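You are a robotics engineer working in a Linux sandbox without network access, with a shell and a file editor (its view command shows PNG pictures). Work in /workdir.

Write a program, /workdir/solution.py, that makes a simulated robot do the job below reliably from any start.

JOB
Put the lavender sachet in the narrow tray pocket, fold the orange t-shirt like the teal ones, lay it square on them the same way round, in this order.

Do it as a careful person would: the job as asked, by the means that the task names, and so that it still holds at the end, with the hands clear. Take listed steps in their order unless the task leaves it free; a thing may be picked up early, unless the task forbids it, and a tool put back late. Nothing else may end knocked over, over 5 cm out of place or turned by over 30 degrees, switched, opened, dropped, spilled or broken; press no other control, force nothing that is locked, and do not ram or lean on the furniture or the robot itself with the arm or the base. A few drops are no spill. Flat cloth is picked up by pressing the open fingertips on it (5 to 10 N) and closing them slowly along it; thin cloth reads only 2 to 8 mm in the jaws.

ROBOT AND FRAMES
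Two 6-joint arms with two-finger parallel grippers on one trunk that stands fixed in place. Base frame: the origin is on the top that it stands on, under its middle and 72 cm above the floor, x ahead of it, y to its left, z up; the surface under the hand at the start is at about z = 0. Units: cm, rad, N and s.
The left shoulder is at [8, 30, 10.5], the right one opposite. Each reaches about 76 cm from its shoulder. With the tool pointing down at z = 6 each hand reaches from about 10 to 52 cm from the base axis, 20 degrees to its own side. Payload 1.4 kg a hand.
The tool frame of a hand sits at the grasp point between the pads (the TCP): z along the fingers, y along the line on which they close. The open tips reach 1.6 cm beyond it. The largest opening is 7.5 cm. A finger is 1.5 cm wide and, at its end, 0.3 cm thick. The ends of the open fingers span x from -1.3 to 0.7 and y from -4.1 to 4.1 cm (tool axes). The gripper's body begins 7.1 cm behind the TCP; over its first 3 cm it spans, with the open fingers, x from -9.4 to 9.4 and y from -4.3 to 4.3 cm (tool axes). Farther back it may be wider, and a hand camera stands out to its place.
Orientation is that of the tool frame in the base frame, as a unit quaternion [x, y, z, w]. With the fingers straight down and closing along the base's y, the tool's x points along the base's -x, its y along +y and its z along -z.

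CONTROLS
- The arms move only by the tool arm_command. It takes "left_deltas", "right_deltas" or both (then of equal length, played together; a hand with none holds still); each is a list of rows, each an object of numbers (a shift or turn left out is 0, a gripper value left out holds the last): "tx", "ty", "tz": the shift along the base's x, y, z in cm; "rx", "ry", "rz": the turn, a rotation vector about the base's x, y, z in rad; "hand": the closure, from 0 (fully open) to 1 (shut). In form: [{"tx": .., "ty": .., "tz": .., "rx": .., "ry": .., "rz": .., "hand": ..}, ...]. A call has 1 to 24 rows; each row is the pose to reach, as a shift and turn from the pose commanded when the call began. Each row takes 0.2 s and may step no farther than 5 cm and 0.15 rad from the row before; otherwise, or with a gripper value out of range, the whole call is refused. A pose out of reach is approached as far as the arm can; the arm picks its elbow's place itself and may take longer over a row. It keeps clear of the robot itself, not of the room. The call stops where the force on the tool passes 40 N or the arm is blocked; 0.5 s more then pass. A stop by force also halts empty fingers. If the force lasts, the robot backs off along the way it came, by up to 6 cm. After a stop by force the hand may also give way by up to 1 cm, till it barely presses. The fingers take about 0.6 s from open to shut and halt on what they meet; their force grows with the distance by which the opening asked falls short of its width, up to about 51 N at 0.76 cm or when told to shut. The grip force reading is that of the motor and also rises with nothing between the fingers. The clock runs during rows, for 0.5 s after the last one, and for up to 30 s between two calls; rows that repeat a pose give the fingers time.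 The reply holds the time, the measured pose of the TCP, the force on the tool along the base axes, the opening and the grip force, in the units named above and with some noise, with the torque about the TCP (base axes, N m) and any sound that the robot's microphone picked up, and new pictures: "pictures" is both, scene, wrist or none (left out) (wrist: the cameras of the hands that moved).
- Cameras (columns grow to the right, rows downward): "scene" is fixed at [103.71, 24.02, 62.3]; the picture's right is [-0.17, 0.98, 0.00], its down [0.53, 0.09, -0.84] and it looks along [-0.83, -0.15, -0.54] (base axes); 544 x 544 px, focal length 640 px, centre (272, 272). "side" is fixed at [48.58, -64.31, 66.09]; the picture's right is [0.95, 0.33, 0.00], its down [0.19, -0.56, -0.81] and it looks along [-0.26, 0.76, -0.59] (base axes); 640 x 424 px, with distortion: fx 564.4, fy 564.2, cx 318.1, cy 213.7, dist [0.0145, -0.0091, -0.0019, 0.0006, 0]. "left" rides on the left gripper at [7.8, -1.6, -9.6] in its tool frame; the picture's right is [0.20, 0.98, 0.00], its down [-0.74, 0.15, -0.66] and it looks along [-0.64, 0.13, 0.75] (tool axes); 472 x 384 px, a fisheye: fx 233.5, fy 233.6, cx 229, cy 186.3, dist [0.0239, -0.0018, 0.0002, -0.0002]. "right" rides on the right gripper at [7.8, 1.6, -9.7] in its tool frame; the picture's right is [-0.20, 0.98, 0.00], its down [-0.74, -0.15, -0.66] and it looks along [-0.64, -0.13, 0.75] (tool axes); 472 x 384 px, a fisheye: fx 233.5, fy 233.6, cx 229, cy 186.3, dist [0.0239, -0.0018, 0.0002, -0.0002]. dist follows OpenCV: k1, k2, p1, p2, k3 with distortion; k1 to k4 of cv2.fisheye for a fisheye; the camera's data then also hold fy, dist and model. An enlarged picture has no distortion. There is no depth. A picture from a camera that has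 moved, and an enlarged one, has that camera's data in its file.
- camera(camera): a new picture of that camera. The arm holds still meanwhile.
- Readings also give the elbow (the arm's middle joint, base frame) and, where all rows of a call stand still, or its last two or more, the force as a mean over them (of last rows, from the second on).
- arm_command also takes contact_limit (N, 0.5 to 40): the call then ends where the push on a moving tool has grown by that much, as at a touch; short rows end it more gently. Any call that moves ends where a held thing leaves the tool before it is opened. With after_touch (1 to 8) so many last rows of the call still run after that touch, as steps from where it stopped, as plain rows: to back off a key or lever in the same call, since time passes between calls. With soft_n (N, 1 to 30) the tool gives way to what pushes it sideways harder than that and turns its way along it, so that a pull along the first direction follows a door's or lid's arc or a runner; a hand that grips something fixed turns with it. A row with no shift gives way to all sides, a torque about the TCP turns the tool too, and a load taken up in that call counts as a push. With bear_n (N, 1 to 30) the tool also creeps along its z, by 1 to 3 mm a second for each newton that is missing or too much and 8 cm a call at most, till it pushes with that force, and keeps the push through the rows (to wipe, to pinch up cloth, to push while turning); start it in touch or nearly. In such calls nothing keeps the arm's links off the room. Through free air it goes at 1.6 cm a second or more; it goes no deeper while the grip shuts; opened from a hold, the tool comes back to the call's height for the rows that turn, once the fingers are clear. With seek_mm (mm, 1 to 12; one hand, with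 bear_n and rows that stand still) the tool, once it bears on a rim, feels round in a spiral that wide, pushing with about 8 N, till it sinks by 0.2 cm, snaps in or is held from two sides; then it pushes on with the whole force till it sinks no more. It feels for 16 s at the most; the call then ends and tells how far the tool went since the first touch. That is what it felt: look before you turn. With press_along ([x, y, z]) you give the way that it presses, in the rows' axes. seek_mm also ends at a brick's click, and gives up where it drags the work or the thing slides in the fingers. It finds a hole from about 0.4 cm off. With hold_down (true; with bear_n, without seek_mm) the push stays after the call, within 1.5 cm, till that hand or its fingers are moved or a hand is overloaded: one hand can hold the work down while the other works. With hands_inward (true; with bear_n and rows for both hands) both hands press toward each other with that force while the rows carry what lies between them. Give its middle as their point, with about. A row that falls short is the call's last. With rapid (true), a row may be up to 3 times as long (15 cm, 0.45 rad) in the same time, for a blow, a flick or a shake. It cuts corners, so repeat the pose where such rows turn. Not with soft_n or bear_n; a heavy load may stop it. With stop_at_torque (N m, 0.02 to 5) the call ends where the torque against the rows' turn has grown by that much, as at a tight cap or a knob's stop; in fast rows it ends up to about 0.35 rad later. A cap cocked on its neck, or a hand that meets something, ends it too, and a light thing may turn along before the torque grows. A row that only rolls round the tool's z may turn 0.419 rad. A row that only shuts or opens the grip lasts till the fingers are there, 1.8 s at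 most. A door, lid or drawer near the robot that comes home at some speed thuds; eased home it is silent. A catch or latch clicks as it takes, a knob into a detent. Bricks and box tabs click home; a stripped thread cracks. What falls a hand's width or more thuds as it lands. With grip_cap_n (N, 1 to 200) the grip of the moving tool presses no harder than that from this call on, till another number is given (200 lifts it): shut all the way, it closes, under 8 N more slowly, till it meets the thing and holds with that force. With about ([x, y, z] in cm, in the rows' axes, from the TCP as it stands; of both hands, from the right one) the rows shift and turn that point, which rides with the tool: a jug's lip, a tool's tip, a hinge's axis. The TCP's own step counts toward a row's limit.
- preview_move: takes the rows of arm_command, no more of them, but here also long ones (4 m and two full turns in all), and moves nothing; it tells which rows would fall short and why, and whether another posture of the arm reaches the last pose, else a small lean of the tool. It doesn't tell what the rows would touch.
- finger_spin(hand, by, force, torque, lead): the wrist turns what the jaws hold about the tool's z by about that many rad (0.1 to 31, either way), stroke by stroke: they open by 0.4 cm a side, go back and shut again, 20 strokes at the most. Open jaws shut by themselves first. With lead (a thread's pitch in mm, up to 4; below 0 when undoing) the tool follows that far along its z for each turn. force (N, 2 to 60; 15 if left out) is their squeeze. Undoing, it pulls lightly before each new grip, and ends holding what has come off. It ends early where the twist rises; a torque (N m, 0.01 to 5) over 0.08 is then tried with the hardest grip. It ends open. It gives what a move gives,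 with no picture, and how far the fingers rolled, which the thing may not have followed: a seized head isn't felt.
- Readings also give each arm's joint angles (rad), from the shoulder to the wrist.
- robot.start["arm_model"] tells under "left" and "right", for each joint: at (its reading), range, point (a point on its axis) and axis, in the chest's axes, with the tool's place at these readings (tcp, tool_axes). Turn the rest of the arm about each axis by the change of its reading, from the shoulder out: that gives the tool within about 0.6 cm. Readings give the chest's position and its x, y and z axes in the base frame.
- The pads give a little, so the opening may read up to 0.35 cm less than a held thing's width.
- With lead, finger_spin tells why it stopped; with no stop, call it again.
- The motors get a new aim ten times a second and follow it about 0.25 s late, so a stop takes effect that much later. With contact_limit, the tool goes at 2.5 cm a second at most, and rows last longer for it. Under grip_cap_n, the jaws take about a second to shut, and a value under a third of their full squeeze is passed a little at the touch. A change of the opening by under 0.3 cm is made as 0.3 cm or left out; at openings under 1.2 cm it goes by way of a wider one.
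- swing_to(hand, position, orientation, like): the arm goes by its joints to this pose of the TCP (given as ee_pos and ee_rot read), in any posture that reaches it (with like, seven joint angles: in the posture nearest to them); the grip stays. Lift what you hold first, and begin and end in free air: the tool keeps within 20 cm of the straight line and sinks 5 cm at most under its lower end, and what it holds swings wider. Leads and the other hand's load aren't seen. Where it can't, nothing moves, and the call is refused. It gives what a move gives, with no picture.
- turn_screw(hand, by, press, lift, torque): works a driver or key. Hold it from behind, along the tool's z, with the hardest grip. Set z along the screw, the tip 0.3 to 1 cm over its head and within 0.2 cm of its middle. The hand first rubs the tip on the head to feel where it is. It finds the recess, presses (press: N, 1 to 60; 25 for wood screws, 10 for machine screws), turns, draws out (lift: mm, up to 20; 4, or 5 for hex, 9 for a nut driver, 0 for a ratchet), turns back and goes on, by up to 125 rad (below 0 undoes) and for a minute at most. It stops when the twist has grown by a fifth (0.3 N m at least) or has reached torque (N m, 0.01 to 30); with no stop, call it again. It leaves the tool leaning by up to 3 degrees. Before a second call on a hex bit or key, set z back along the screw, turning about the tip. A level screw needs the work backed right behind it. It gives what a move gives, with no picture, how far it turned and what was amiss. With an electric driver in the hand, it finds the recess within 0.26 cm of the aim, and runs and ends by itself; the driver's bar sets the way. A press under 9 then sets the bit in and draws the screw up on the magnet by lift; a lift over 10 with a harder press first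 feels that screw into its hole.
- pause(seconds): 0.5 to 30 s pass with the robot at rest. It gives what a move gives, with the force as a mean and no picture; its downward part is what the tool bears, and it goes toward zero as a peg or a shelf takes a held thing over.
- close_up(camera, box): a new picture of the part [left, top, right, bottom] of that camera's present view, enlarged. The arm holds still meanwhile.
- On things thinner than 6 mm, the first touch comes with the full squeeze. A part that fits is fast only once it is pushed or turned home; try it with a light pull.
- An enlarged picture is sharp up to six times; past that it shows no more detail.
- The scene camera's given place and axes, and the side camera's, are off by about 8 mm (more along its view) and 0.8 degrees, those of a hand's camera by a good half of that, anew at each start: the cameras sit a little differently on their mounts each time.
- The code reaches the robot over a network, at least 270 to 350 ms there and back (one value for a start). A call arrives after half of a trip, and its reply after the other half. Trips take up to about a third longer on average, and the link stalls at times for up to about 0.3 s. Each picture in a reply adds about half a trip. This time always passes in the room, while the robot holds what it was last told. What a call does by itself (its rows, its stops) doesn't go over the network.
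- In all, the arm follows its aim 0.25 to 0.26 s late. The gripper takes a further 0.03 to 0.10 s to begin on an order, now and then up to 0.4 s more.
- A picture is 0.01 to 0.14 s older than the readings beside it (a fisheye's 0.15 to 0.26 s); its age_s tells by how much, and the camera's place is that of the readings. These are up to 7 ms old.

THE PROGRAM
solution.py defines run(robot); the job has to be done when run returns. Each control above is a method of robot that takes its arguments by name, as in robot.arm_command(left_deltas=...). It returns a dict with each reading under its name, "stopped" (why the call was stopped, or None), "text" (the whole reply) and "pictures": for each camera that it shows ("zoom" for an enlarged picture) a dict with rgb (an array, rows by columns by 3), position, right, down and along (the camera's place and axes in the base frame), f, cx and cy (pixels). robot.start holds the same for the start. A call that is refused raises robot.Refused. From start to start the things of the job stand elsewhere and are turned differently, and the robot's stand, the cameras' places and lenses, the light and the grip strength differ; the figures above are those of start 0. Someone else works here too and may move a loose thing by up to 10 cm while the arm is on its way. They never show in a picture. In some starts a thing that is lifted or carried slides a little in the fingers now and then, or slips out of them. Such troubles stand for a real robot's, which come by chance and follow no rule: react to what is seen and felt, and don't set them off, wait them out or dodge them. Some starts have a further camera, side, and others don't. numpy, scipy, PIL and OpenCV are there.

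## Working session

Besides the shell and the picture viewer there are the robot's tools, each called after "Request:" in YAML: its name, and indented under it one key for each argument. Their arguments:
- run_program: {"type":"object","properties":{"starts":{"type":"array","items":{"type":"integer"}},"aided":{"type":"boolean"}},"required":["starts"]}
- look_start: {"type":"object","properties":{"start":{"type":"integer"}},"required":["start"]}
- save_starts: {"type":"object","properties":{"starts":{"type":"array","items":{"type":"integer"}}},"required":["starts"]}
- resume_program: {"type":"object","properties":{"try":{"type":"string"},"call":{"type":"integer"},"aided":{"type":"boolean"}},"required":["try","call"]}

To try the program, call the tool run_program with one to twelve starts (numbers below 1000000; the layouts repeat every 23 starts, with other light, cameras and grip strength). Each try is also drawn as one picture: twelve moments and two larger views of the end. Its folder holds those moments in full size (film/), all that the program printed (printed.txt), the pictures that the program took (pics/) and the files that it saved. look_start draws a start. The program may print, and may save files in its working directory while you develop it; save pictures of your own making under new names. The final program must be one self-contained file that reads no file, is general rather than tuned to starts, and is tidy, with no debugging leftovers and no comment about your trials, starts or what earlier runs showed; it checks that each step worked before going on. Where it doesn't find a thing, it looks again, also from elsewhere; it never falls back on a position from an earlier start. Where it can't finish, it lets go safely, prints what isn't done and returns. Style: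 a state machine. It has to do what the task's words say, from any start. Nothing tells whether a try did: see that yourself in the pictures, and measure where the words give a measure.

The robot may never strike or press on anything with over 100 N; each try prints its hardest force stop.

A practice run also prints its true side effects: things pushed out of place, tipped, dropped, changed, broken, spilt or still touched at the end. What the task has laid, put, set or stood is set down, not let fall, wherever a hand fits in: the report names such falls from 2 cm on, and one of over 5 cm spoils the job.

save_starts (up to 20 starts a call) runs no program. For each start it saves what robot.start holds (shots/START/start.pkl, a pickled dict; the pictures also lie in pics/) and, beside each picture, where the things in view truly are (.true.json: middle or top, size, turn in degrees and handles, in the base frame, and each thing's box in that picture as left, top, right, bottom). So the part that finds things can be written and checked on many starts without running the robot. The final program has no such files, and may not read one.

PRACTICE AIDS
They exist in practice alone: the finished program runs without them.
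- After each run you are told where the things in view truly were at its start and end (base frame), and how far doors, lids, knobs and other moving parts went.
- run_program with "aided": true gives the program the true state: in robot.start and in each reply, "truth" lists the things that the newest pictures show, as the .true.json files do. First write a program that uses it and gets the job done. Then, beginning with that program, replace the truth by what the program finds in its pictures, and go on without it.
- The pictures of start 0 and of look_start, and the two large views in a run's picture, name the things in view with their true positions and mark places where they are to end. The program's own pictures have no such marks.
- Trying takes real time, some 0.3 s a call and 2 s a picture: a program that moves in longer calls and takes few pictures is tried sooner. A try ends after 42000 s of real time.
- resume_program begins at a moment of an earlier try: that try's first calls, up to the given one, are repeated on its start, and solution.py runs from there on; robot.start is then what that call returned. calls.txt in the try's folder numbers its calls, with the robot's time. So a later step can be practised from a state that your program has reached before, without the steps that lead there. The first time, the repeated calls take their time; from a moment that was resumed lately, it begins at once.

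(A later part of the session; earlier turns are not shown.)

View /tmp/b.png

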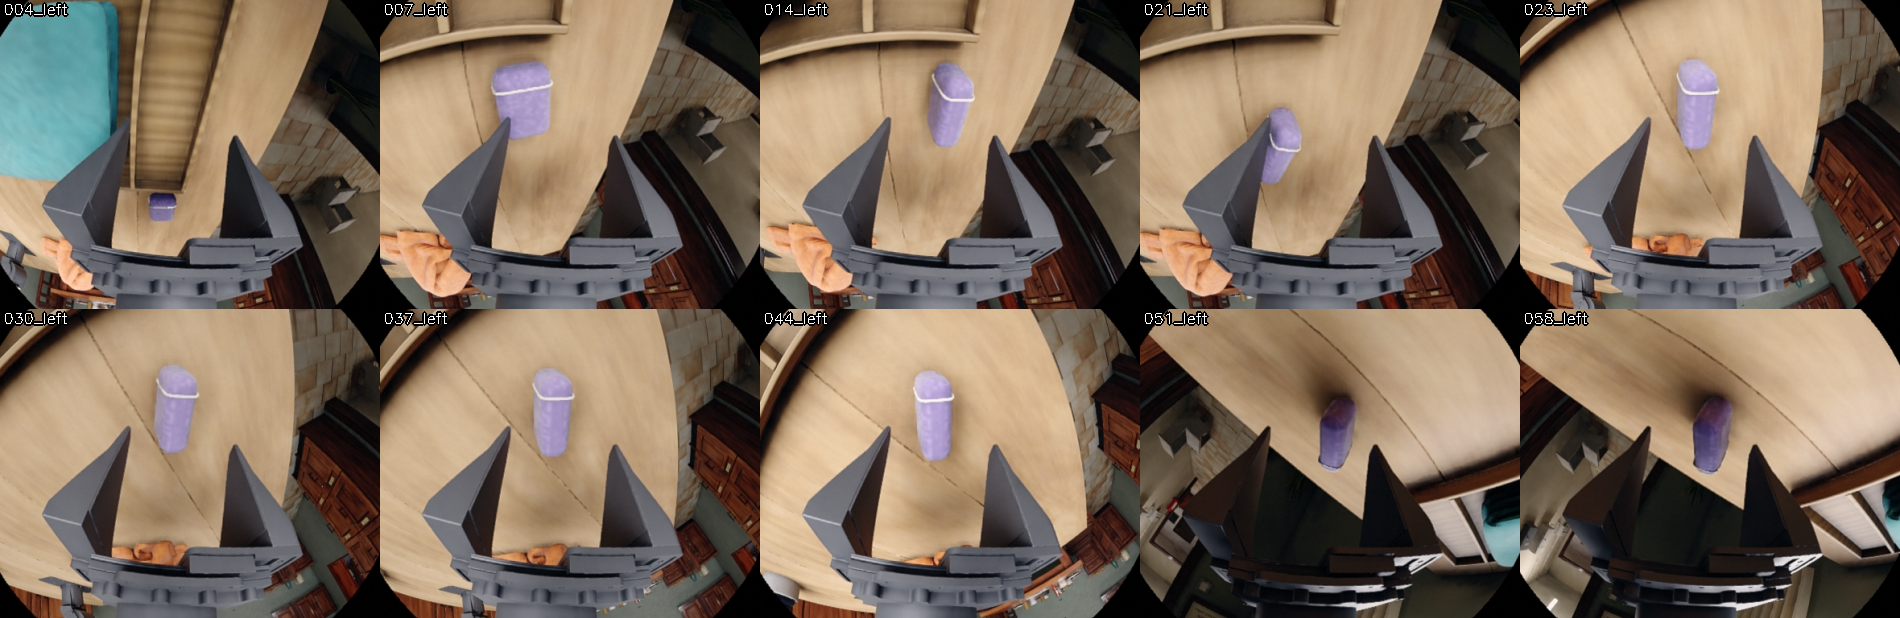

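```bash
cd /workdir && ls && wc -l src/*.py
```

```text
build.sh
dev
fin.py
mont.py
pics
pk.py
runs
sheet.py
sheet2.py
shots
solution.py
src
src_014
src_015
start0
t_top.py
  256 src/a_kin.py
  104 src/b_arms.py
  279 src/c_see.py
  501 src/d_job.py
 1140 total
```

```bash
cd /workdir && cat src/a_kin.py src/b_arms.py
```

```text
"""Puts the sachet in the tray's pocket, then spreads, folds and stacks the t-shirt.

Lengths are in cm, angles in rad, and the position of a hand is that of its fingertips.
"""
import math
from collections import Counter, namedtuple

import cv2
import numpy as np
from scipy import ndimage
from scipy.spatial.transform import Rotation


class Trouble(Exception):
    """A step did not go as planned."""


class Slipped(Trouble):
    """What a hand held has left its fingers."""


# ---------------------------------------------------------------- geometry

HANDS = ('left', 'right')
SIDE = {'left': 1.0, 'right': -1.0}
OTHER = {'left': 'right', 'right': 'left'}
DOWN = np.diag([-1.0, 1.0, -1.0])
UP = np.array([0.0, 0.0, 1.0])


def wrap(a):
    return (a + math.pi) % (2 * math.pi) - math.pi


def norm(v):
    return np.linalg.norm(v, axis=-1)


def unit(v):
    return np.asarray(v, float) / (norm(v) + 1e-9)


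def angle(v):
    return math.atan2(v[1], v[0])


def heading(a):
    return np.array([math.cos(a), math.sin(a)])


def left_of(v):
    return np.array([-v[1], v[0]])


def at(xy, z):
    return np.array([xy[0], xy[1], z], float)


def turn(vector):
    return Rotation.from_rotvec(vector).as_matrix()


def turn_between(start, end):
    return Rotation.from_matrix(end @ start.T).as_rotvec()


def lean(R, toward, by):
    """R with the fingers swung toward a level direction."""
    return turn([by * toward[1], -by * toward[0], 0.0]) @ R


def tool(yaw):
    """Fingers straight down, the camera looking along `yaw` and the jaws closing across it."""
    return turn([0, 0, yaw]) @ DOWN


class Frame:
    """Level axes: s runs along `along`, t to its left."""

    def __init__(self, origin, along):
        self.origin, self.along = np.asarray(origin, float), unit(along)
        self.across = left_of(self.along)

    def point(self, s, t=0.0):
        return self.origin + s * self.along + t * self.across

    def s(self, xy):
        return (xy - self.origin) @ self.along

    def t(self, xy):
        return (xy - self.origin) @ self.across

    def covers(self, xy, size, margin=0.0):
        return (abs(self.s(xy)) < size[0] / 2 + margin) & (abs(self.t(xy)) < size[1] / 2 + margin)


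# ---------------------------------------------------------------- reach and clearance

BASE = {'left': np.array([6.0, 30.0]), 'right': np.array([6.0, -30.0])}
UPPER, FORE, BEND, WRIST, TOOL_Z, TOOL_X, TIP = 26.4, 25.22, 0.2402, 7.4, 18.23, 4.41, 1.6
Q_LOW = np.array([-2.4, -1.45, 0.3, -1.49, -1.45, -2.0])
Q_HIGH = np.array([2.4, 2.0, 2.8, 1.49, 1.45, 2.0])

# Spheres that cover the left arm: link, place in the link's axes, radius. The last two are its camera.
SPHERES = np.array([
    (0, 0, 0, -8.5, 4.6), (0, 2.5, 0, 0.6, 4.7), (0, 7.9, 0, -4.1, 1.9),
    (1, 0, 0, 3.1, 5.1), (1, 0.6, 0, 8.7, 3.7), (1, 0, 0, 15, 3.6), (1, 0, 0, 20, 3.4), (1, 0, 0, 26.4, 4.3),
    (2, -4, 0, 5, 3.3), (2, -3, 0, 10, 3.3), (2, -2, 0, 15, 2.8), (2, -1, 0, 20, 2.6),
    (2, 0, 3, 25.2, 3), (2, 0, -3, 25.2, 3),
    (3, -4, 0, 2.5, 2.8), (3, -4.7, 0, 7.4, 2.8), (3, -8.5, 0, 7.6, 3), (4, 0, 0, 0.5, 3), (4, 0, 0, 4.2, 2.8),
    (5, 0, 2.6, -1.4, 0.7), (5, 0, -2.6, -1.4, 0.7), (5, -2.4, 3, -4.6, 1.4), (5, -2.4, -3, -4.6, 1.4),
    (5, -7.6, 2.9, -9.8, 2.1), (5, -7.6, -2.9, -9.8, 2.1), (5, -1.2, 3.3, -9.4, 2), (5, -1.2, -3.3, -9.4, 2),
    (5, 3.7, -1.1, -14.3, 1.3), (5, 7.7, -1.7, -12, 1.8)])
LINK, RADIUS = SPHERES[:, 0].astype(int), SPHERES[:, 4]
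WHOLE_ARM, SHOULDER, GRIPPER, GRIPPER_BODY = slice(None), slice(0, 6), slice(-10, None), slice(-6, None)


def small_turns():
    """Rotations of growing size, finely spaced at first."""
    fine, coarse = (np.mgrid[-n:n + 1, -n:n + 1, -n:n + 1].reshape(3, -1).T * step for n, step in ((7, 0.035), (14, 0.11)))
    vectors = np.vstack([fine, coarse[norm(coarse) > 0.25]])
    return turn(vectors[np.argsort(norm(vectors), kind='stable')[:12000]])


NUDGES = small_turns()


def azimuth(hand, p):
    return angle(np.asarray(p[:2]) - BASE[hand])


def off_base(hand, p):
    """The position nearest p that is far enough from the arm's base, and from the trunk, for a hand at that height."""
    for centre, least in ((BASE[hand], min(10.5 + 0.35 * p[2], 14.0)), (np.zeros(2), 11.0)):
        p = at(centre + unit(p[:2] - centre) * max(norm(p[:2] - centre), least), p[2])
    return p


def joints(hand, p, R):
    """Joint angles for fingertip poses of any leading shape; zero where the wrist is over the base."""
    wrist = p - TOOL_Z * R[..., 2] - TOOL_X * R[..., 0]
    offset, z = wrist[..., :2] - BASE[hand], R[..., 2]
    yaw, radius = np.arctan2(offset[..., 1], offset[..., 0]), norm(offset)
    c, s = np.cos(yaw), np.sin(yaw)
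    side = np.arcsin(np.clip(c * z[..., 1] - s * z[..., 0], -1, 1))
    pitch = (np.arctan2(c * z[..., 0] + s * z[..., 1], z[..., 2]) + 1) % (2 * math.pi) - 1
    r, h = radius - WRIST * np.sin(pitch) - 2.0, wrist[..., 2] - WRIST * np.cos(pitch) - 10.5
    elbow = np.arccos(np.clip((r * r + h * h - UPPER ** 2 - FORE ** 2) / (2 * UPPER * FORE), -1, 1))
    shoulder = np.arctan2(r, h) - np.arctan2(FORE * np.sin(elbow), UPPER + FORE * np.cos(elbow))
    unrolled = np.stack([np.cos(pitch) * c, np.cos(pitch) * s, -np.sin(pitch)], -1)
    roll = np.arctan2(-(unrolled * R[..., 1]).sum(-1), (unrolled * R[..., 0]).sum(-1))
    return np.stack([yaw, shoulder, elbow, pitch - shoulder - elbow - BEND, side, roll], -1) * (radius > 3.0)[..., None]


def spheres(hand, p, R):
    """Centres of the spheres that cover an arm."""
    q = joints(hand, p, R)
    c, s, o = np.cos(q[..., 0]), np.sin(q[..., 0]), np.zeros_like(q[..., 0])
    out, left, up = np.stack([c, s, o], -1), np.stack([-s, c, o], -1), np.stack([o, o, o + 1], -1)

    def pitched(a):
        cos, sin = np.cos(a)[..., None], np.sin(a)[..., None]
        return np.stack([cos * out - sin * up, left, sin * out + cos * up], -1)

    axes = [pitched(a) for a in (o, q[..., 1], q[..., 1:3].sum(-1), q[..., 1:4].sum(-1) + BEND)]
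    axes += [np.stack([axes[3][..., 0], np.cross(R[..., 2], axes[3][..., 0]), R[..., 2]], -1), R + 0 * axes[0]]
    origins = [at(BASE[hand], 10.5) + 0 * out]
    for step in (2 * out, UPPER * axes[1][..., 2], FORE * axes[2][..., 2], WRIST * axes[3][..., 2]):
        origins.append(origins[-1] + step)
    origins.append(p + 0 * out)
    local = SPHERES[:, 1:4].copy()
    local[-2:, 1] *= SIDE[hand]
    return np.stack(origins, -2)[..., LINK, :] + (np.stack(axes, -3)[..., LINK, :, :] @ local[..., None])[..., 0]


def gap(a, b, part_a=WHOLE_ARM, part_b=WHOLE_ARM):
    """Least distance between two sets of spheres."""
    a, b = a[..., part_a, :], b[..., part_b, :]
    squared = (a * a).sum(-1)[..., :, None] + (b * b).sum(-1)[..., None, :] - 2 * a @ np.swapaxes(b, -1, -2)
    return (np.sqrt(np.maximum(squared, 0)) - RADIUS[part_a, None] - RADIUS[part_b]).min((-1, -2))


def attitudes(inward, tilt=0.0, dip=0.0, turned=(-1, 1), firm=1.0):
    """Orientations that close about along `inward`, each with a cost.

    The hand leans across its jaws by about `tilt`, and along them by about `dip`, which lowers the outer finger.
    `turned` lists the sides (+1: left of `inward`) to which its camera may look.
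    """
    swerves = [0, -0.12, 0.12, -0.25, 0.25, -0.45, 0.45, -0.7, 0.7, -1.0, 1.0]
    dips = dip + np.arange(-1.0, 0.7, 0.2) if dip else [0.0]
    swerve, side, t, d = (v.ravel() for v in np.meshgrid(swerves, turned, np.arange(-0.8, 0.81, 0.1), dips))
    yaw = angle(inward) + swerve + side * math.pi / 2
    R = Rotation.from_euler('ZXY', np.c_[yaw, -side * d, -t]).as_matrix() @ DOWN
    cost = firm * abs(swerve) + 0.8 * abs(t - tilt) + 1.5 * np.maximum(-t, 0) * (dip == 0) + 1.5 * abs(d - dip)
    return R, cost


class Space:
    """Tells which hand poses are within reach and clear of the robot, the table, what stands on it and a wall beside it."""

    def __init__(self):
        self.blocks, self.wall = [], np.inf

    def height(self, xy):
        z = np.zeros(xy.shape[:-1])
        for frame, size in self.blocks:
            z = np.maximum(z, size[2] * frame.covers(xy, size, 1.5))
        return z

    def allows(self, hand, p, R, margin=0.0, other=None):
        q = joints(hand, p, R)
        ok = ((q > Q_LOW + margin) & (q < Q_HIGH - margin)).all(-1)
        if ok.any():
            c = spheres(hand, np.broadcast_to(p, R.shape[:-1])[ok], R[ok])
            body, pole = c[:, GRIPPER_BODY], np.where(c[..., 2] - RADIUS < 10, 6.0, 3.5)
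            clear = gap(c, c, GRIPPER, SHOULDER) > 1.3 + 15 * margin
            clear &= ((norm(c[..., :2]) - RADIUS > pole) & (c[..., 1] + RADIUS < self.wall)).all(-1)
            clear &= (body[..., 2] - RADIUS[GRIPPER_BODY] > self.height(body[..., :2]) + 0.3).all(-1)
            if other is not None:
                clear &= gap(c, other[ok] if other.ndim == 3 else other) > 1.2 + 15 * margin
            ok[ok] = clear
        return ok

    def fit(self, hand, p, R, margin=0.0, other=None):
        """An allowed orientation near R: leant outward if that helps, else turned any way."""
        leant = turn(np.arange(0, 2.2, 0.025)[:, None] * at(-left_of(heading(azimuth(hand, p))), 0)) @ R
        q = joints(hand, p, leant)
        R = leant[((q > Q_LOW + margin) & (q < Q_HIGH - margin))[:, 1:4].all(-1).argmax()]
        for nudges in np.split(NUDGES, [1, 100, 500, 1500, 3500, 7000]):
            ok = self.allows(hand, p, nudges @ R, margin, other)
            if ok.any():
                return nudges[ok.argmax()] @ R
        raise Trouble(f'the {hand} hand cannot reach {np.round(p, 1)}')

    def choose(self, wishes, other=None):
        """The cheapest orientations that suit one or both hands. wishes: hand -> (positions, orientations, costs)."""
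        options = {}
        for hand, (positions, R, cost) in wishes.items():
            cost = cost + 0.05 * abs(joints(hand, positions[0], R)[:, 5])
            for p in positions:
                ok = self.allows(hand, p, R, 0.03, other)
                R, cost = R[ok], cost[ok]
                if not len(R):
                    raise Trouble(f'the {hand} hand cannot work at {np.round(p, 1)}')
            order = np.argsort(cost)
            order = np.r_[order[:50], order[50::1 + len(order) // 60]]
            options[hand] = R[order], cost[order], spheres(hand, positions[0], R[order])
        if len(options) == 1:
            return {hand: R[0] for hand, (R, _, _) in options.items()}
        (R_left, cost_left, left), (R_right, cost_right, right) = options['left'], options['right']
        room = gap(left[:, None], right[None])
        total = np.where(room > 1.8, cost_left[:, None] + cost_right + 0.15 * np.maximum(3.5 - room, 0), np.inf)
        i, j = np.unravel_index(total.argmin(), total.shape)
        if np.isinf(total[i, j]):
            raise Trouble("the hands are in each other's way")
        return {'left': R_left[i], 'right': R_right[j]}


# ---------------------------------------------------------------- motion

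# One hand's goal in a step: what is None stays as it is, and the step takes at least `rows` rows.
To = namedtuple('To', 'p R jaws rows', defaults=(None, None, None, 1))
WIDE_OPEN = 7.5


class Arms:
    """Moves the fingertips along straight lines, turning the hands where they must to stay clear."""

    def __init__(self, robot):
        self.robot, self.reading, self.space = robot, dict(robot.start), Space()
        self.aim = {hand: self.pose(hand) for hand in HANDS}
        self.jaws = {hand: self.width(hand) for hand in HANDS}

    def pose(self, hand):
        R = Rotation.from_quat(self.reading[hand + '_ee_rot']).as_matrix()
        return np.array(self.reading[hand + '_ee_pos'], float) + TIP * R[:, 2], R

    def width(self, hand):
        return self.reading[hand + '_grip_width']

    def choose(self, wishes):
        resting = [spheres(hand, *self.aim[hand]) for hand in HANDS if hand not in wishes]
        return self.space.choose(wishes, *resting)

    def move(self, *steps, stride=4.7, look=None, **options):
        """Plays steps, each a dict of hand -> To; with `look`, it comes to rest and takes those pictures."""
        rows = self.plan(steps, stride)
        if look:
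            rows = {hand: poses + poses[-1:] * 2 for hand, poses in rows.items()}
        count = max(map(len, rows.values()))
        for i in range(0, count, 24):
            if look and i + 24 >= count:
                options['pictures'] = look
            self.send({hand: poses[i:i + 24] for hand, poses in rows.items()}, options)

    def plan(self, steps, stride):
        hands = [hand for hand in HANDS if any(hand in step for step in steps)]
        rows = {hand: [(*self.aim[hand], self.jaws[hand])] for hand in hands}
        for step in steps:
            start = {hand: To(*rows[hand][-1]) for hand in hands}
            goal = {hand: To(*(a if b is None else b for a, b in zip(start[hand], step.get(hand, To())))) for hand in hands}
            ends = {hand: (np.array([goal[hand].p], float), np.array([goal[hand].R])) for hand in hands}
            self.make_feasible(ends, 0.02)
            shift = {hand: ends[hand][0][0] - start[hand].p for hand in hands}
            spin = {hand: turn_between(start[hand].R, ends[hand][1][0]) for hand in hands}
            n = math.ceil(max(max(goal[hand].rows, norm(shift[hand]) / stride, norm(spin[hand]) / 0.14) for hand in hands))
            f = np.arange(1, n + 1)[:, None] / n
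            line = {hand: (start[hand].p + f * shift[hand], turn(f * spin[hand]) @ start[hand].R) for hand in hands}
            self.make_feasible(line, 0.0)
            for hand in hands:
                rows[hand] += zip(*line[hand], start[hand].jaws + f[:, 0] * (goal[hand].jaws - start[hand].jaws))
        return self.subdivided(rows)

    def make_feasible(self, poses, margin):
        """Turns the hands in rows of poses as far as needed; the arm that reaches less far gives way."""
        order = sorted(poses, key=lambda hand: -norm(poses[hand][0][-1, :2] - BASE[hand]))
        second = OTHER[order[0]]
        other = spheres(second, *poses.get(second, self.aim[second]))
        if second in poses:
            other[:, SHOULDER.stop - 1:, 2] = 1000.0
        for hand in order:
            ps, Rs = poses[hand]
            for i in np.nonzero(~self.space.allows(hand, ps, Rs, margin, other))[0]:
                Rs[i] = self.space.fit(hand, ps[i], Rs[i], margin, other[i] if other.ndim == 3 else other)
            other = spheres(hand, ps, Rs)

    @staticmethod
    def subdivided(rows):
        """Splits rows that turn farther than the robot accepts."""
        out = {hand: [] for hand in rows}
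        for i in range(1, max(map(len, rows.values()))):
            spin = {hand: turn_between(poses[i - 1][1], poses[i][1]) for hand, poses in rows.items()}
            n = max(1, *(math.ceil(norm(v) / 0.148) for v in spin.values()))
            for hand, poses in rows.items():
                (p0, R0, jaws0), (p1, _, jaws1) = poses[i - 1:i + 1]
                for f in np.arange(1, n + 1) / n:
                    out[hand].append((p0 + f * (p1 - p0), turn(f * spin[hand]) @ R0, jaws0 + f * (jaws1 - jaws0)))
        return out

    def send(self, rows, options):
        deltas = {}
        for hand, poses in rows.items():
            p0, R0 = self.aim[hand]
            values = [(*(p - p0 - TIP * (R - R0)[:, 2]), *turn_between(R0, R), np.clip(1 - jaws / WIDE_OPEN, 0, 1))
                      for p, R, jaws in poses]
            deltas[hand + '_deltas'] = [dict(zip(('tx', 'ty', 'tz', 'rx', 'ry', 'rz', 'hand'), map(float, v))) for v in values]
        try:
            reply = self.robot.arm_command(**deltas, **options)
            fault = reply['stopped'] or ('a hand fell short' if 'out of reach' in reply['text'] else None)
        except self.robot.Refused as refusal:
            reply, fault = self.robot.pause(seconds=0.5), str(refusal)
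        self.reading.update(reply)
        for hand, poses in rows.items():
            if fault:
                gripping = self.jaws[hand] == poses[-1][2] == 0 or self.width(hand) < 1.2
                self.aim[hand], self.jaws[hand] = self.pose(hand), 0.0 if gripping else self.width(hand)
            else:
                self.aim[hand], self.jaws[hand] = poses[-1][:2], poses[-1][2]
        if fault:
            raise (Slipped if 'left the tool' in fault else Trouble)(fault)
```

```bash
cd /workdir && cat src/c_see.py
```

```text
# ---------------------------------------------------------------- vision

SCALE = 5
CORNER = np.array([0.0, -60.0])
GRID = CORNER + np.moveaxis(np.mgrid[:76 * SCALE, :124 * SCALE], 0, -1) / SCALE


def project(picture, points):
    """Pixels of base-frame points."""
    d = (points - picture['position']).astype(np.float32)
    x, y, z = (d @ np.float32(picture[axis]) for axis in ('right', 'down', 'along'))
    if picture.get('model') == 'fisheye':
        r, k = np.hypot(x, y), picture['dist']
        t = np.arctan2(r, z)
        scale = t * (1 + k[0] * t ** 2 + k[1] * t ** 4) / np.maximum(r, 1e-6)
    else:
        scale = 1 / np.maximum(z, 1e-3)
    return np.stack([picture['cx'] + picture['f'] * scale * x, picture['cy'] + picture['f'] * scale * y], -1).astype(np.float32)


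def disc(radius):
    return cv2.getStructuringElement(cv2.MORPH_ELLIPSE, (2 * radius + 1,) * 2)


def opened(mask, radius):
    return cv2.morphologyEx(mask.astype(np.uint8), cv2.MORPH_OPEN, disc(radius)) > 0


def closed(mask, radius):
    return cv2.morphologyEx(mask.astype(np.uint8), cv2.MORPH_CLOSE, disc(radius)) > 0


def grown(mask, radius):
    return cv2.dilate(mask.astype(np.uint8), disc(radius)) > 0


def largest(mask):
    count, labels, stats, _ = cv2.connectedComponentsWithStats(mask.astype(np.uint8))
    return labels == 1 + stats[1:, cv2.CC_STAT_AREA].argmax() if count > 1 else np.zeros(mask.shape, bool)


def area(mask):
    return mask.sum() / SCALE ** 2


def mount_error(picture, p, R, opening):
    """How far a hand's camera sits from its reading, in tool axes, judged by the fingertips. None if they don't show."""
    depth, across = np.mgrid[-30:31, -20:21] * 0.05
    width, weight = 0.14 + 0.27 * np.maximum(depth, 0), 1 / (0.6 + abs(depth))
    finger = weight * ((depth > 0) & (abs(across) < width - 0.05))
    around = weight * ((depth > -0.45) & (abs(across) < width + 0.4) & ((depth < -0.05) | (abs(across) > width + 0.05)))
    wedge = np.float32(around / around.sum() - finger / finger.sum())
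    brightness = np.log(np.float32(picture['rgb'][..., 0]) + 25)
    camera = R.T @ (picture['position'] - p)
    z, y = np.mgrid[3.6:-4:-0.05, -3:3:0.05]
    normal, offset, inner = 0.02 * np.eye(3), np.zeros(3), np.s_[:-35, 22:-22]
    for side in (-1, 1):
        tip = np.array([0.3, side * (opening / 2 + 0.2), 0.0])
        plane = tip + np.stack([0 * z, y, z], -1)
        patch = cv2.remap(brightness, project(picture, p + plane @ R.T), None, cv2.INTER_LINEAR)
        score = cv2.filter2D(patch, -1, wedge)[inner]
        best = np.unravel_index(score.argmax(), score.shape)
        if score[best] < 0.25:
            return None
        ray = unit(plane[inner][best] - camera)
        across_ray = np.eye(3) - np.outer(ray, ray)
        normal, offset = normal + across_ray, offset + across_ray @ (tip - camera)
    error = np.linalg.solve(normal, offset)
    return error if norm(error) < 2.5 else None


class View:
    """A picture redrawn from above on the level plane at height z. A hand's view is truest under its fingertips."""

    def __init__(self, picture, z, fingertips=None):
        self.camera, self.z = picture['position'], z
        pixels = project(picture, np.dstack([GRID, np.full(GRID.shape[:2], z)]))
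        self.seen = ((pixels > 1) & (pixels < np.array(picture['rgb'].shape[1::-1]) - 2)).all(-1)
        self.distance = np.full(GRID.shape[:2], 15.0)
        if fingertips is not None:
            self.distance = norm(GRID - fingertips[:2])
            self.seen &= (self.distance < 30) & (norm(pixels - [picture['cx'], picture['cy']]) < 1.05 * picture['f'])
        smooth = cv2.GaussianBlur(np.float32(picture['rgb']) / 255, (0, 0), 0.7)
        self.rgb = cv2.remap(smooth, pixels, None, cv2.INTER_LINEAR)
        self.light, self.red, self.yellow = np.moveaxis(cv2.cvtColor(self.rgb, cv2.COLOR_RGB2Lab), -1, 0)
        self.warm = self.seen & (self.yellow > 6) & (self.light > 20) & (self.red > -10)

    def patch(self, colour, least_area):
        """The largest patch in which `colour` is positive, or None."""
        mask = largest(closed(opened(self.seen & (colour > 0), 1), 5))
        return ndimage.binary_fill_holes(mask) if area(mask) > least_area else None

    def sachet(self):
        """Frame along the lavender sachet, or None."""
        wood = np.median(self.yellow[self.warm]) if self.warm.any() else 20.0
        purple = np.minimum(self.red - 5, 0.5 * self.red - self.yellow - 12)
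        core = self.patch(purple, 5)
        if core is None:
            return None
        cool = np.minimum(0.3 * (wood - 20), 3) + 0.3 * self.red - self.yellow
        mask = self.patch(np.where(grown(core, 12), np.minimum(cool, self.red - 2), -1), 12)
        if mask is None or area(mask) > 60:
            return None
        centre, (a, b), degrees = cv2.minAreaRect(np.float32(GRID[opened(mask, 2)]))
        return Frame(centre, heading(math.radians(degrees + 90 * (a < b))))

    def pile(self):
        """Frame at the middle of the teal pile's far edge, pointing away from the robot, or None."""
        mask = self.patch(-self.red - 0.2 * self.yellow - 7, 80)
        if mask is None:
            return None
        points = GRID[mask]
        cut = grown(~self.seen, 2)[mask]
        frame = Frame(points.mean(0), [1, 0])
        for _ in range(3):
            s, t = frame.s(points), frame.t(points)
            far = np.median([s[abs(t - lane) < 0.3].max(initial=-99) for lane in np.arange(-4, 4.1, 0.5)])
            rows = [(row - far, abs(s - row) < 0.25) for row in far - np.arange(3.5, 20.0, 0.5)]
            middles = [(row, (t[on].max() + t[on].min()) / 2) for row, on in rows
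                       if on.any() and not cut[on].any() and np.ptp(t[on]) > 14]
            if len(middles) < 8:
                return None
            slope, offset = np.polyfit(*np.transpose(middles), 1)
            frame = Frame(frame.point(far, offset), frame.along + slope * frame.across)
        return frame

    def pocket(self, guess):
        """Frame across the tray's pocket, fitted to its two long walls, or None. Their tops are lighter than their insides."""
        s, t = np.mgrid[-6:6.01:0.1, -9:9.01:0.4]
        light = np.float32(np.where(self.seen, np.log(self.light + 8), np.nan))
        width, best, found = 58, 0.1, None
        shifts = s[width // 2 + 2:-width // 2 - 2, 0]
        for swerve in np.arange(-0.15, 0.151, 0.01):
            frame = Frame(guess.origin, guess.along + swerve * guess.across)
            cells = (frame.point(s[..., None], t[..., None]) - CORNER) * SCALE
            patch = cv2.remap(light, np.float32(cells[..., ::-1]), None, cv2.INTER_LINEAR)
            rise = np.nan_to_num(np.clip(patch[4:] - patch[:-4], -0.15, 0.15)).mean(1)
            near, far = -rise[:-width], rise[width:]
            score = np.minimum(near + far, 3 * np.minimum(near, far) + 0.05) * (abs(shifts) < 2.2)
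            if score.max() > best:
                best, found = score.max(), Frame(frame.point(shifts[score.argmax()]), frame.along)
        return found

    def table_edge(self, y):
        """The x at which the table top ends around this y, or else the farthest x in sight."""
        strip = abs(GRID[0, :, 1] - y) < 14
        light, seen = np.log(self.light[:, strip] + 5), self.seen[:, strip]
        for row in range(47 * SCALE, len(GRID) - SCALE):
            columns = seen[row + SCALE]
            if columns.sum() < 3 * SCALE:
                break
            before, after = np.median(light[row - 6:row, columns], 0), light[row + 1:row + SCALE, columns].max(0)
            if np.median(before - after) > 0.1:
                break
        return GRID[row, 0, 0]

    def shirt(self, table):
        """Mask of the orange shirt, or None if it can't be told from the wood. `table` masks the open table."""
        if area(self.warm & table) < 60:
            return None
        bright = np.percentile(self.light[self.warm & table], 70)
        clipped = np.clip(2 * np.mean(self.rgb[self.warm & table, 0] > 0.99) - 0.7, 0, 1)
        tone = cv2.GaussianBlur((1 - 0.8 * clipped) * self.red + (0.15 + 0.65 * clipped) * self.yellow, (0, 0), 0.8)
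        values = tone[self.warm & table & (self.light > 0.65 * bright)]
        wood, orange = np.percentile(values, [8, 98])
        for _ in range(6):
            limit = wood + max(0.42 * (orange - wood), 5.5)
            if area(values > limit) < 8:
                return None
            wood, orange = np.median(values[values <= limit]), np.median(values[values > limit])
        limit += 0.22 * clipped * (orange - wood)
        sure = opened(self.warm & (self.light > np.where(table, 0.25, 0.72) * bright) & (tone > limit), 1)
        sure &= largest(grown(sure & table, 6)) | ~table
        # Glare gives cloth and wood the same colour; there the cloth's shadow line decides.
        glare = self.rgb[..., 0] > 0.955 * np.percentile(self.rgb[..., 0][self.warm], 99.8)
        doubtful = grown(sure, 2) | (self.warm & grown(glare, 2) & grown(sure, 18))
        markers = np.where(sure, 2, np.where(doubtful, 0, 1)).astype(np.int32)
        cv2.watershed((self.rgb * 255).astype(np.uint8), markers)
        return ndimage.binary_fill_holes(largest(opened(closed(markers == 2, 2), 2)))


class Outline:
    """The shirt's outline, pieced together from the views taken since it was last touched."""

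    def __init__(self):
        self.cloth, self.seen = np.zeros((2, *GRID.shape[:2]), bool)
        self.distance = np.full(GRID.shape[:2], np.inf)

    def add(self, view, table):
        cloth = view.shirt(table)
        if cloth is None:
            return
        known = cloth | (view.seen & ~grown(table & opened(~view.warm, 2), 2))
        self.seen |= view.seen
        better = known & (view.distance <= self.distance)
        self.cloth[better], self.distance[better] = cloth[better], view.distance[better]

    def rim(self, wanted):
        """The best seen of the outline's points for which `wanted` holds."""
        bare = ~self.cloth & np.isfinite(self.distance)
        rim = largest(opened(self.cloth, 2)) & grown(opened(bare, 2), 2)
        points, distance = GRID[rim], self.distance[rim]
        keep = wanted(points)
        return points[keep & (distance < distance[keep].min() + 9)] if keep.any() else points[keep]

    def corner(self, outward, near, radius):
        """The point within `radius` of `near` that lies farthest outward, or None."""
        points = self.rim(lambda p: norm(p - near) < radius)
        if len(points) < 10:
            return None
        reach = points @ outward
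        return points[reach > reach.max() - 0.25].mean(0)

    def edge(self, near, outward, reach=5.0, half=1.5):
        """Where the line through `near` leaves the cloth in the direction `outward`, or None."""
        frame = Frame(near, outward)
        points = self.rim(lambda p: frame.covers(p, (2 * reach, 2 * half)))
        lane = np.floor(frame.t(points) * 2.5)
        outermost = [frame.s(points[lane == i]).max() for i in np.unique(lane)]
        return frame.point(np.median(outermost)) if len(outermost) >= 2.5 * half else None

    def middle(self, near=None, radius=4.0):
        """The middle of the cloth, or of its part around `near`."""
        points = GRID[largest(self.cloth)]
        if near is not None:
            points = points[norm(points - near) < radius]
        return points.mean(0) if len(points) else None


class Eyes:
    """Gives views from the newest pictures, with the cameras' places corrected by what has been seen."""

    def __init__(self, arms):
        self.arms, self.mount_errors, self.sightings = arms, {hand: [] for hand in HANDS}, []
        for hand in HANDS:
            self.hand_picture(hand)

    def picture(self, camera):
        picture = dict(self.arms.reading['pictures'][camera])
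        for key in ('position', 'right', 'down', 'along'):
            picture[key] = np.array(picture[key], float)
        return picture

    def hand_picture(self, hand):
        picture, (p, R), errors = self.picture(hand), self.arms.pose(hand), self.mount_errors[hand]
        if self.arms.jaws[hand] > 2:
            error = mount_error(picture, p, R, self.arms.width(hand))
            if error is not None:
                errors.append(error)
        if errors:
            picture['position'] += R @ np.median(errors, 0)
        return picture

    def hand(self, hand, z):
        return View(self.hand_picture(hand), z, self.arms.pose(hand)[0])

    def scene_turn(self, position):
        """The small turn of the scene camera that best explains where the hands found what it showed."""
        seen, found = ([unit(pair[k] - position) for pair in self.sightings] + list(0.15 * np.eye(3)) for k in (0, 1))
        return Rotation.align_vectors(found, seen)[0].as_matrix()

    def scene_picture(self):
        picture = self.picture('scene')
        self.scene_position = picture['position']
        correction = self.scene_turn(self.scene_position)
        for axis in ('right', 'down', 'along'):
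            picture[axis] = correction @ picture[axis]
        return picture

    def scene(self, z):
        return View(self.scene_picture(), z)

    def calibrate(self, *pairs):
        """Takes pairs of a point as the scene camera showed it and as a hand's camera found it."""
        position = self.scene_position
        undo = self.scene_turn(position).T
        self.sightings += [(position + undo @ (seen - position), found) for seen, found in pairs if norm(seen - found) < 5]
```

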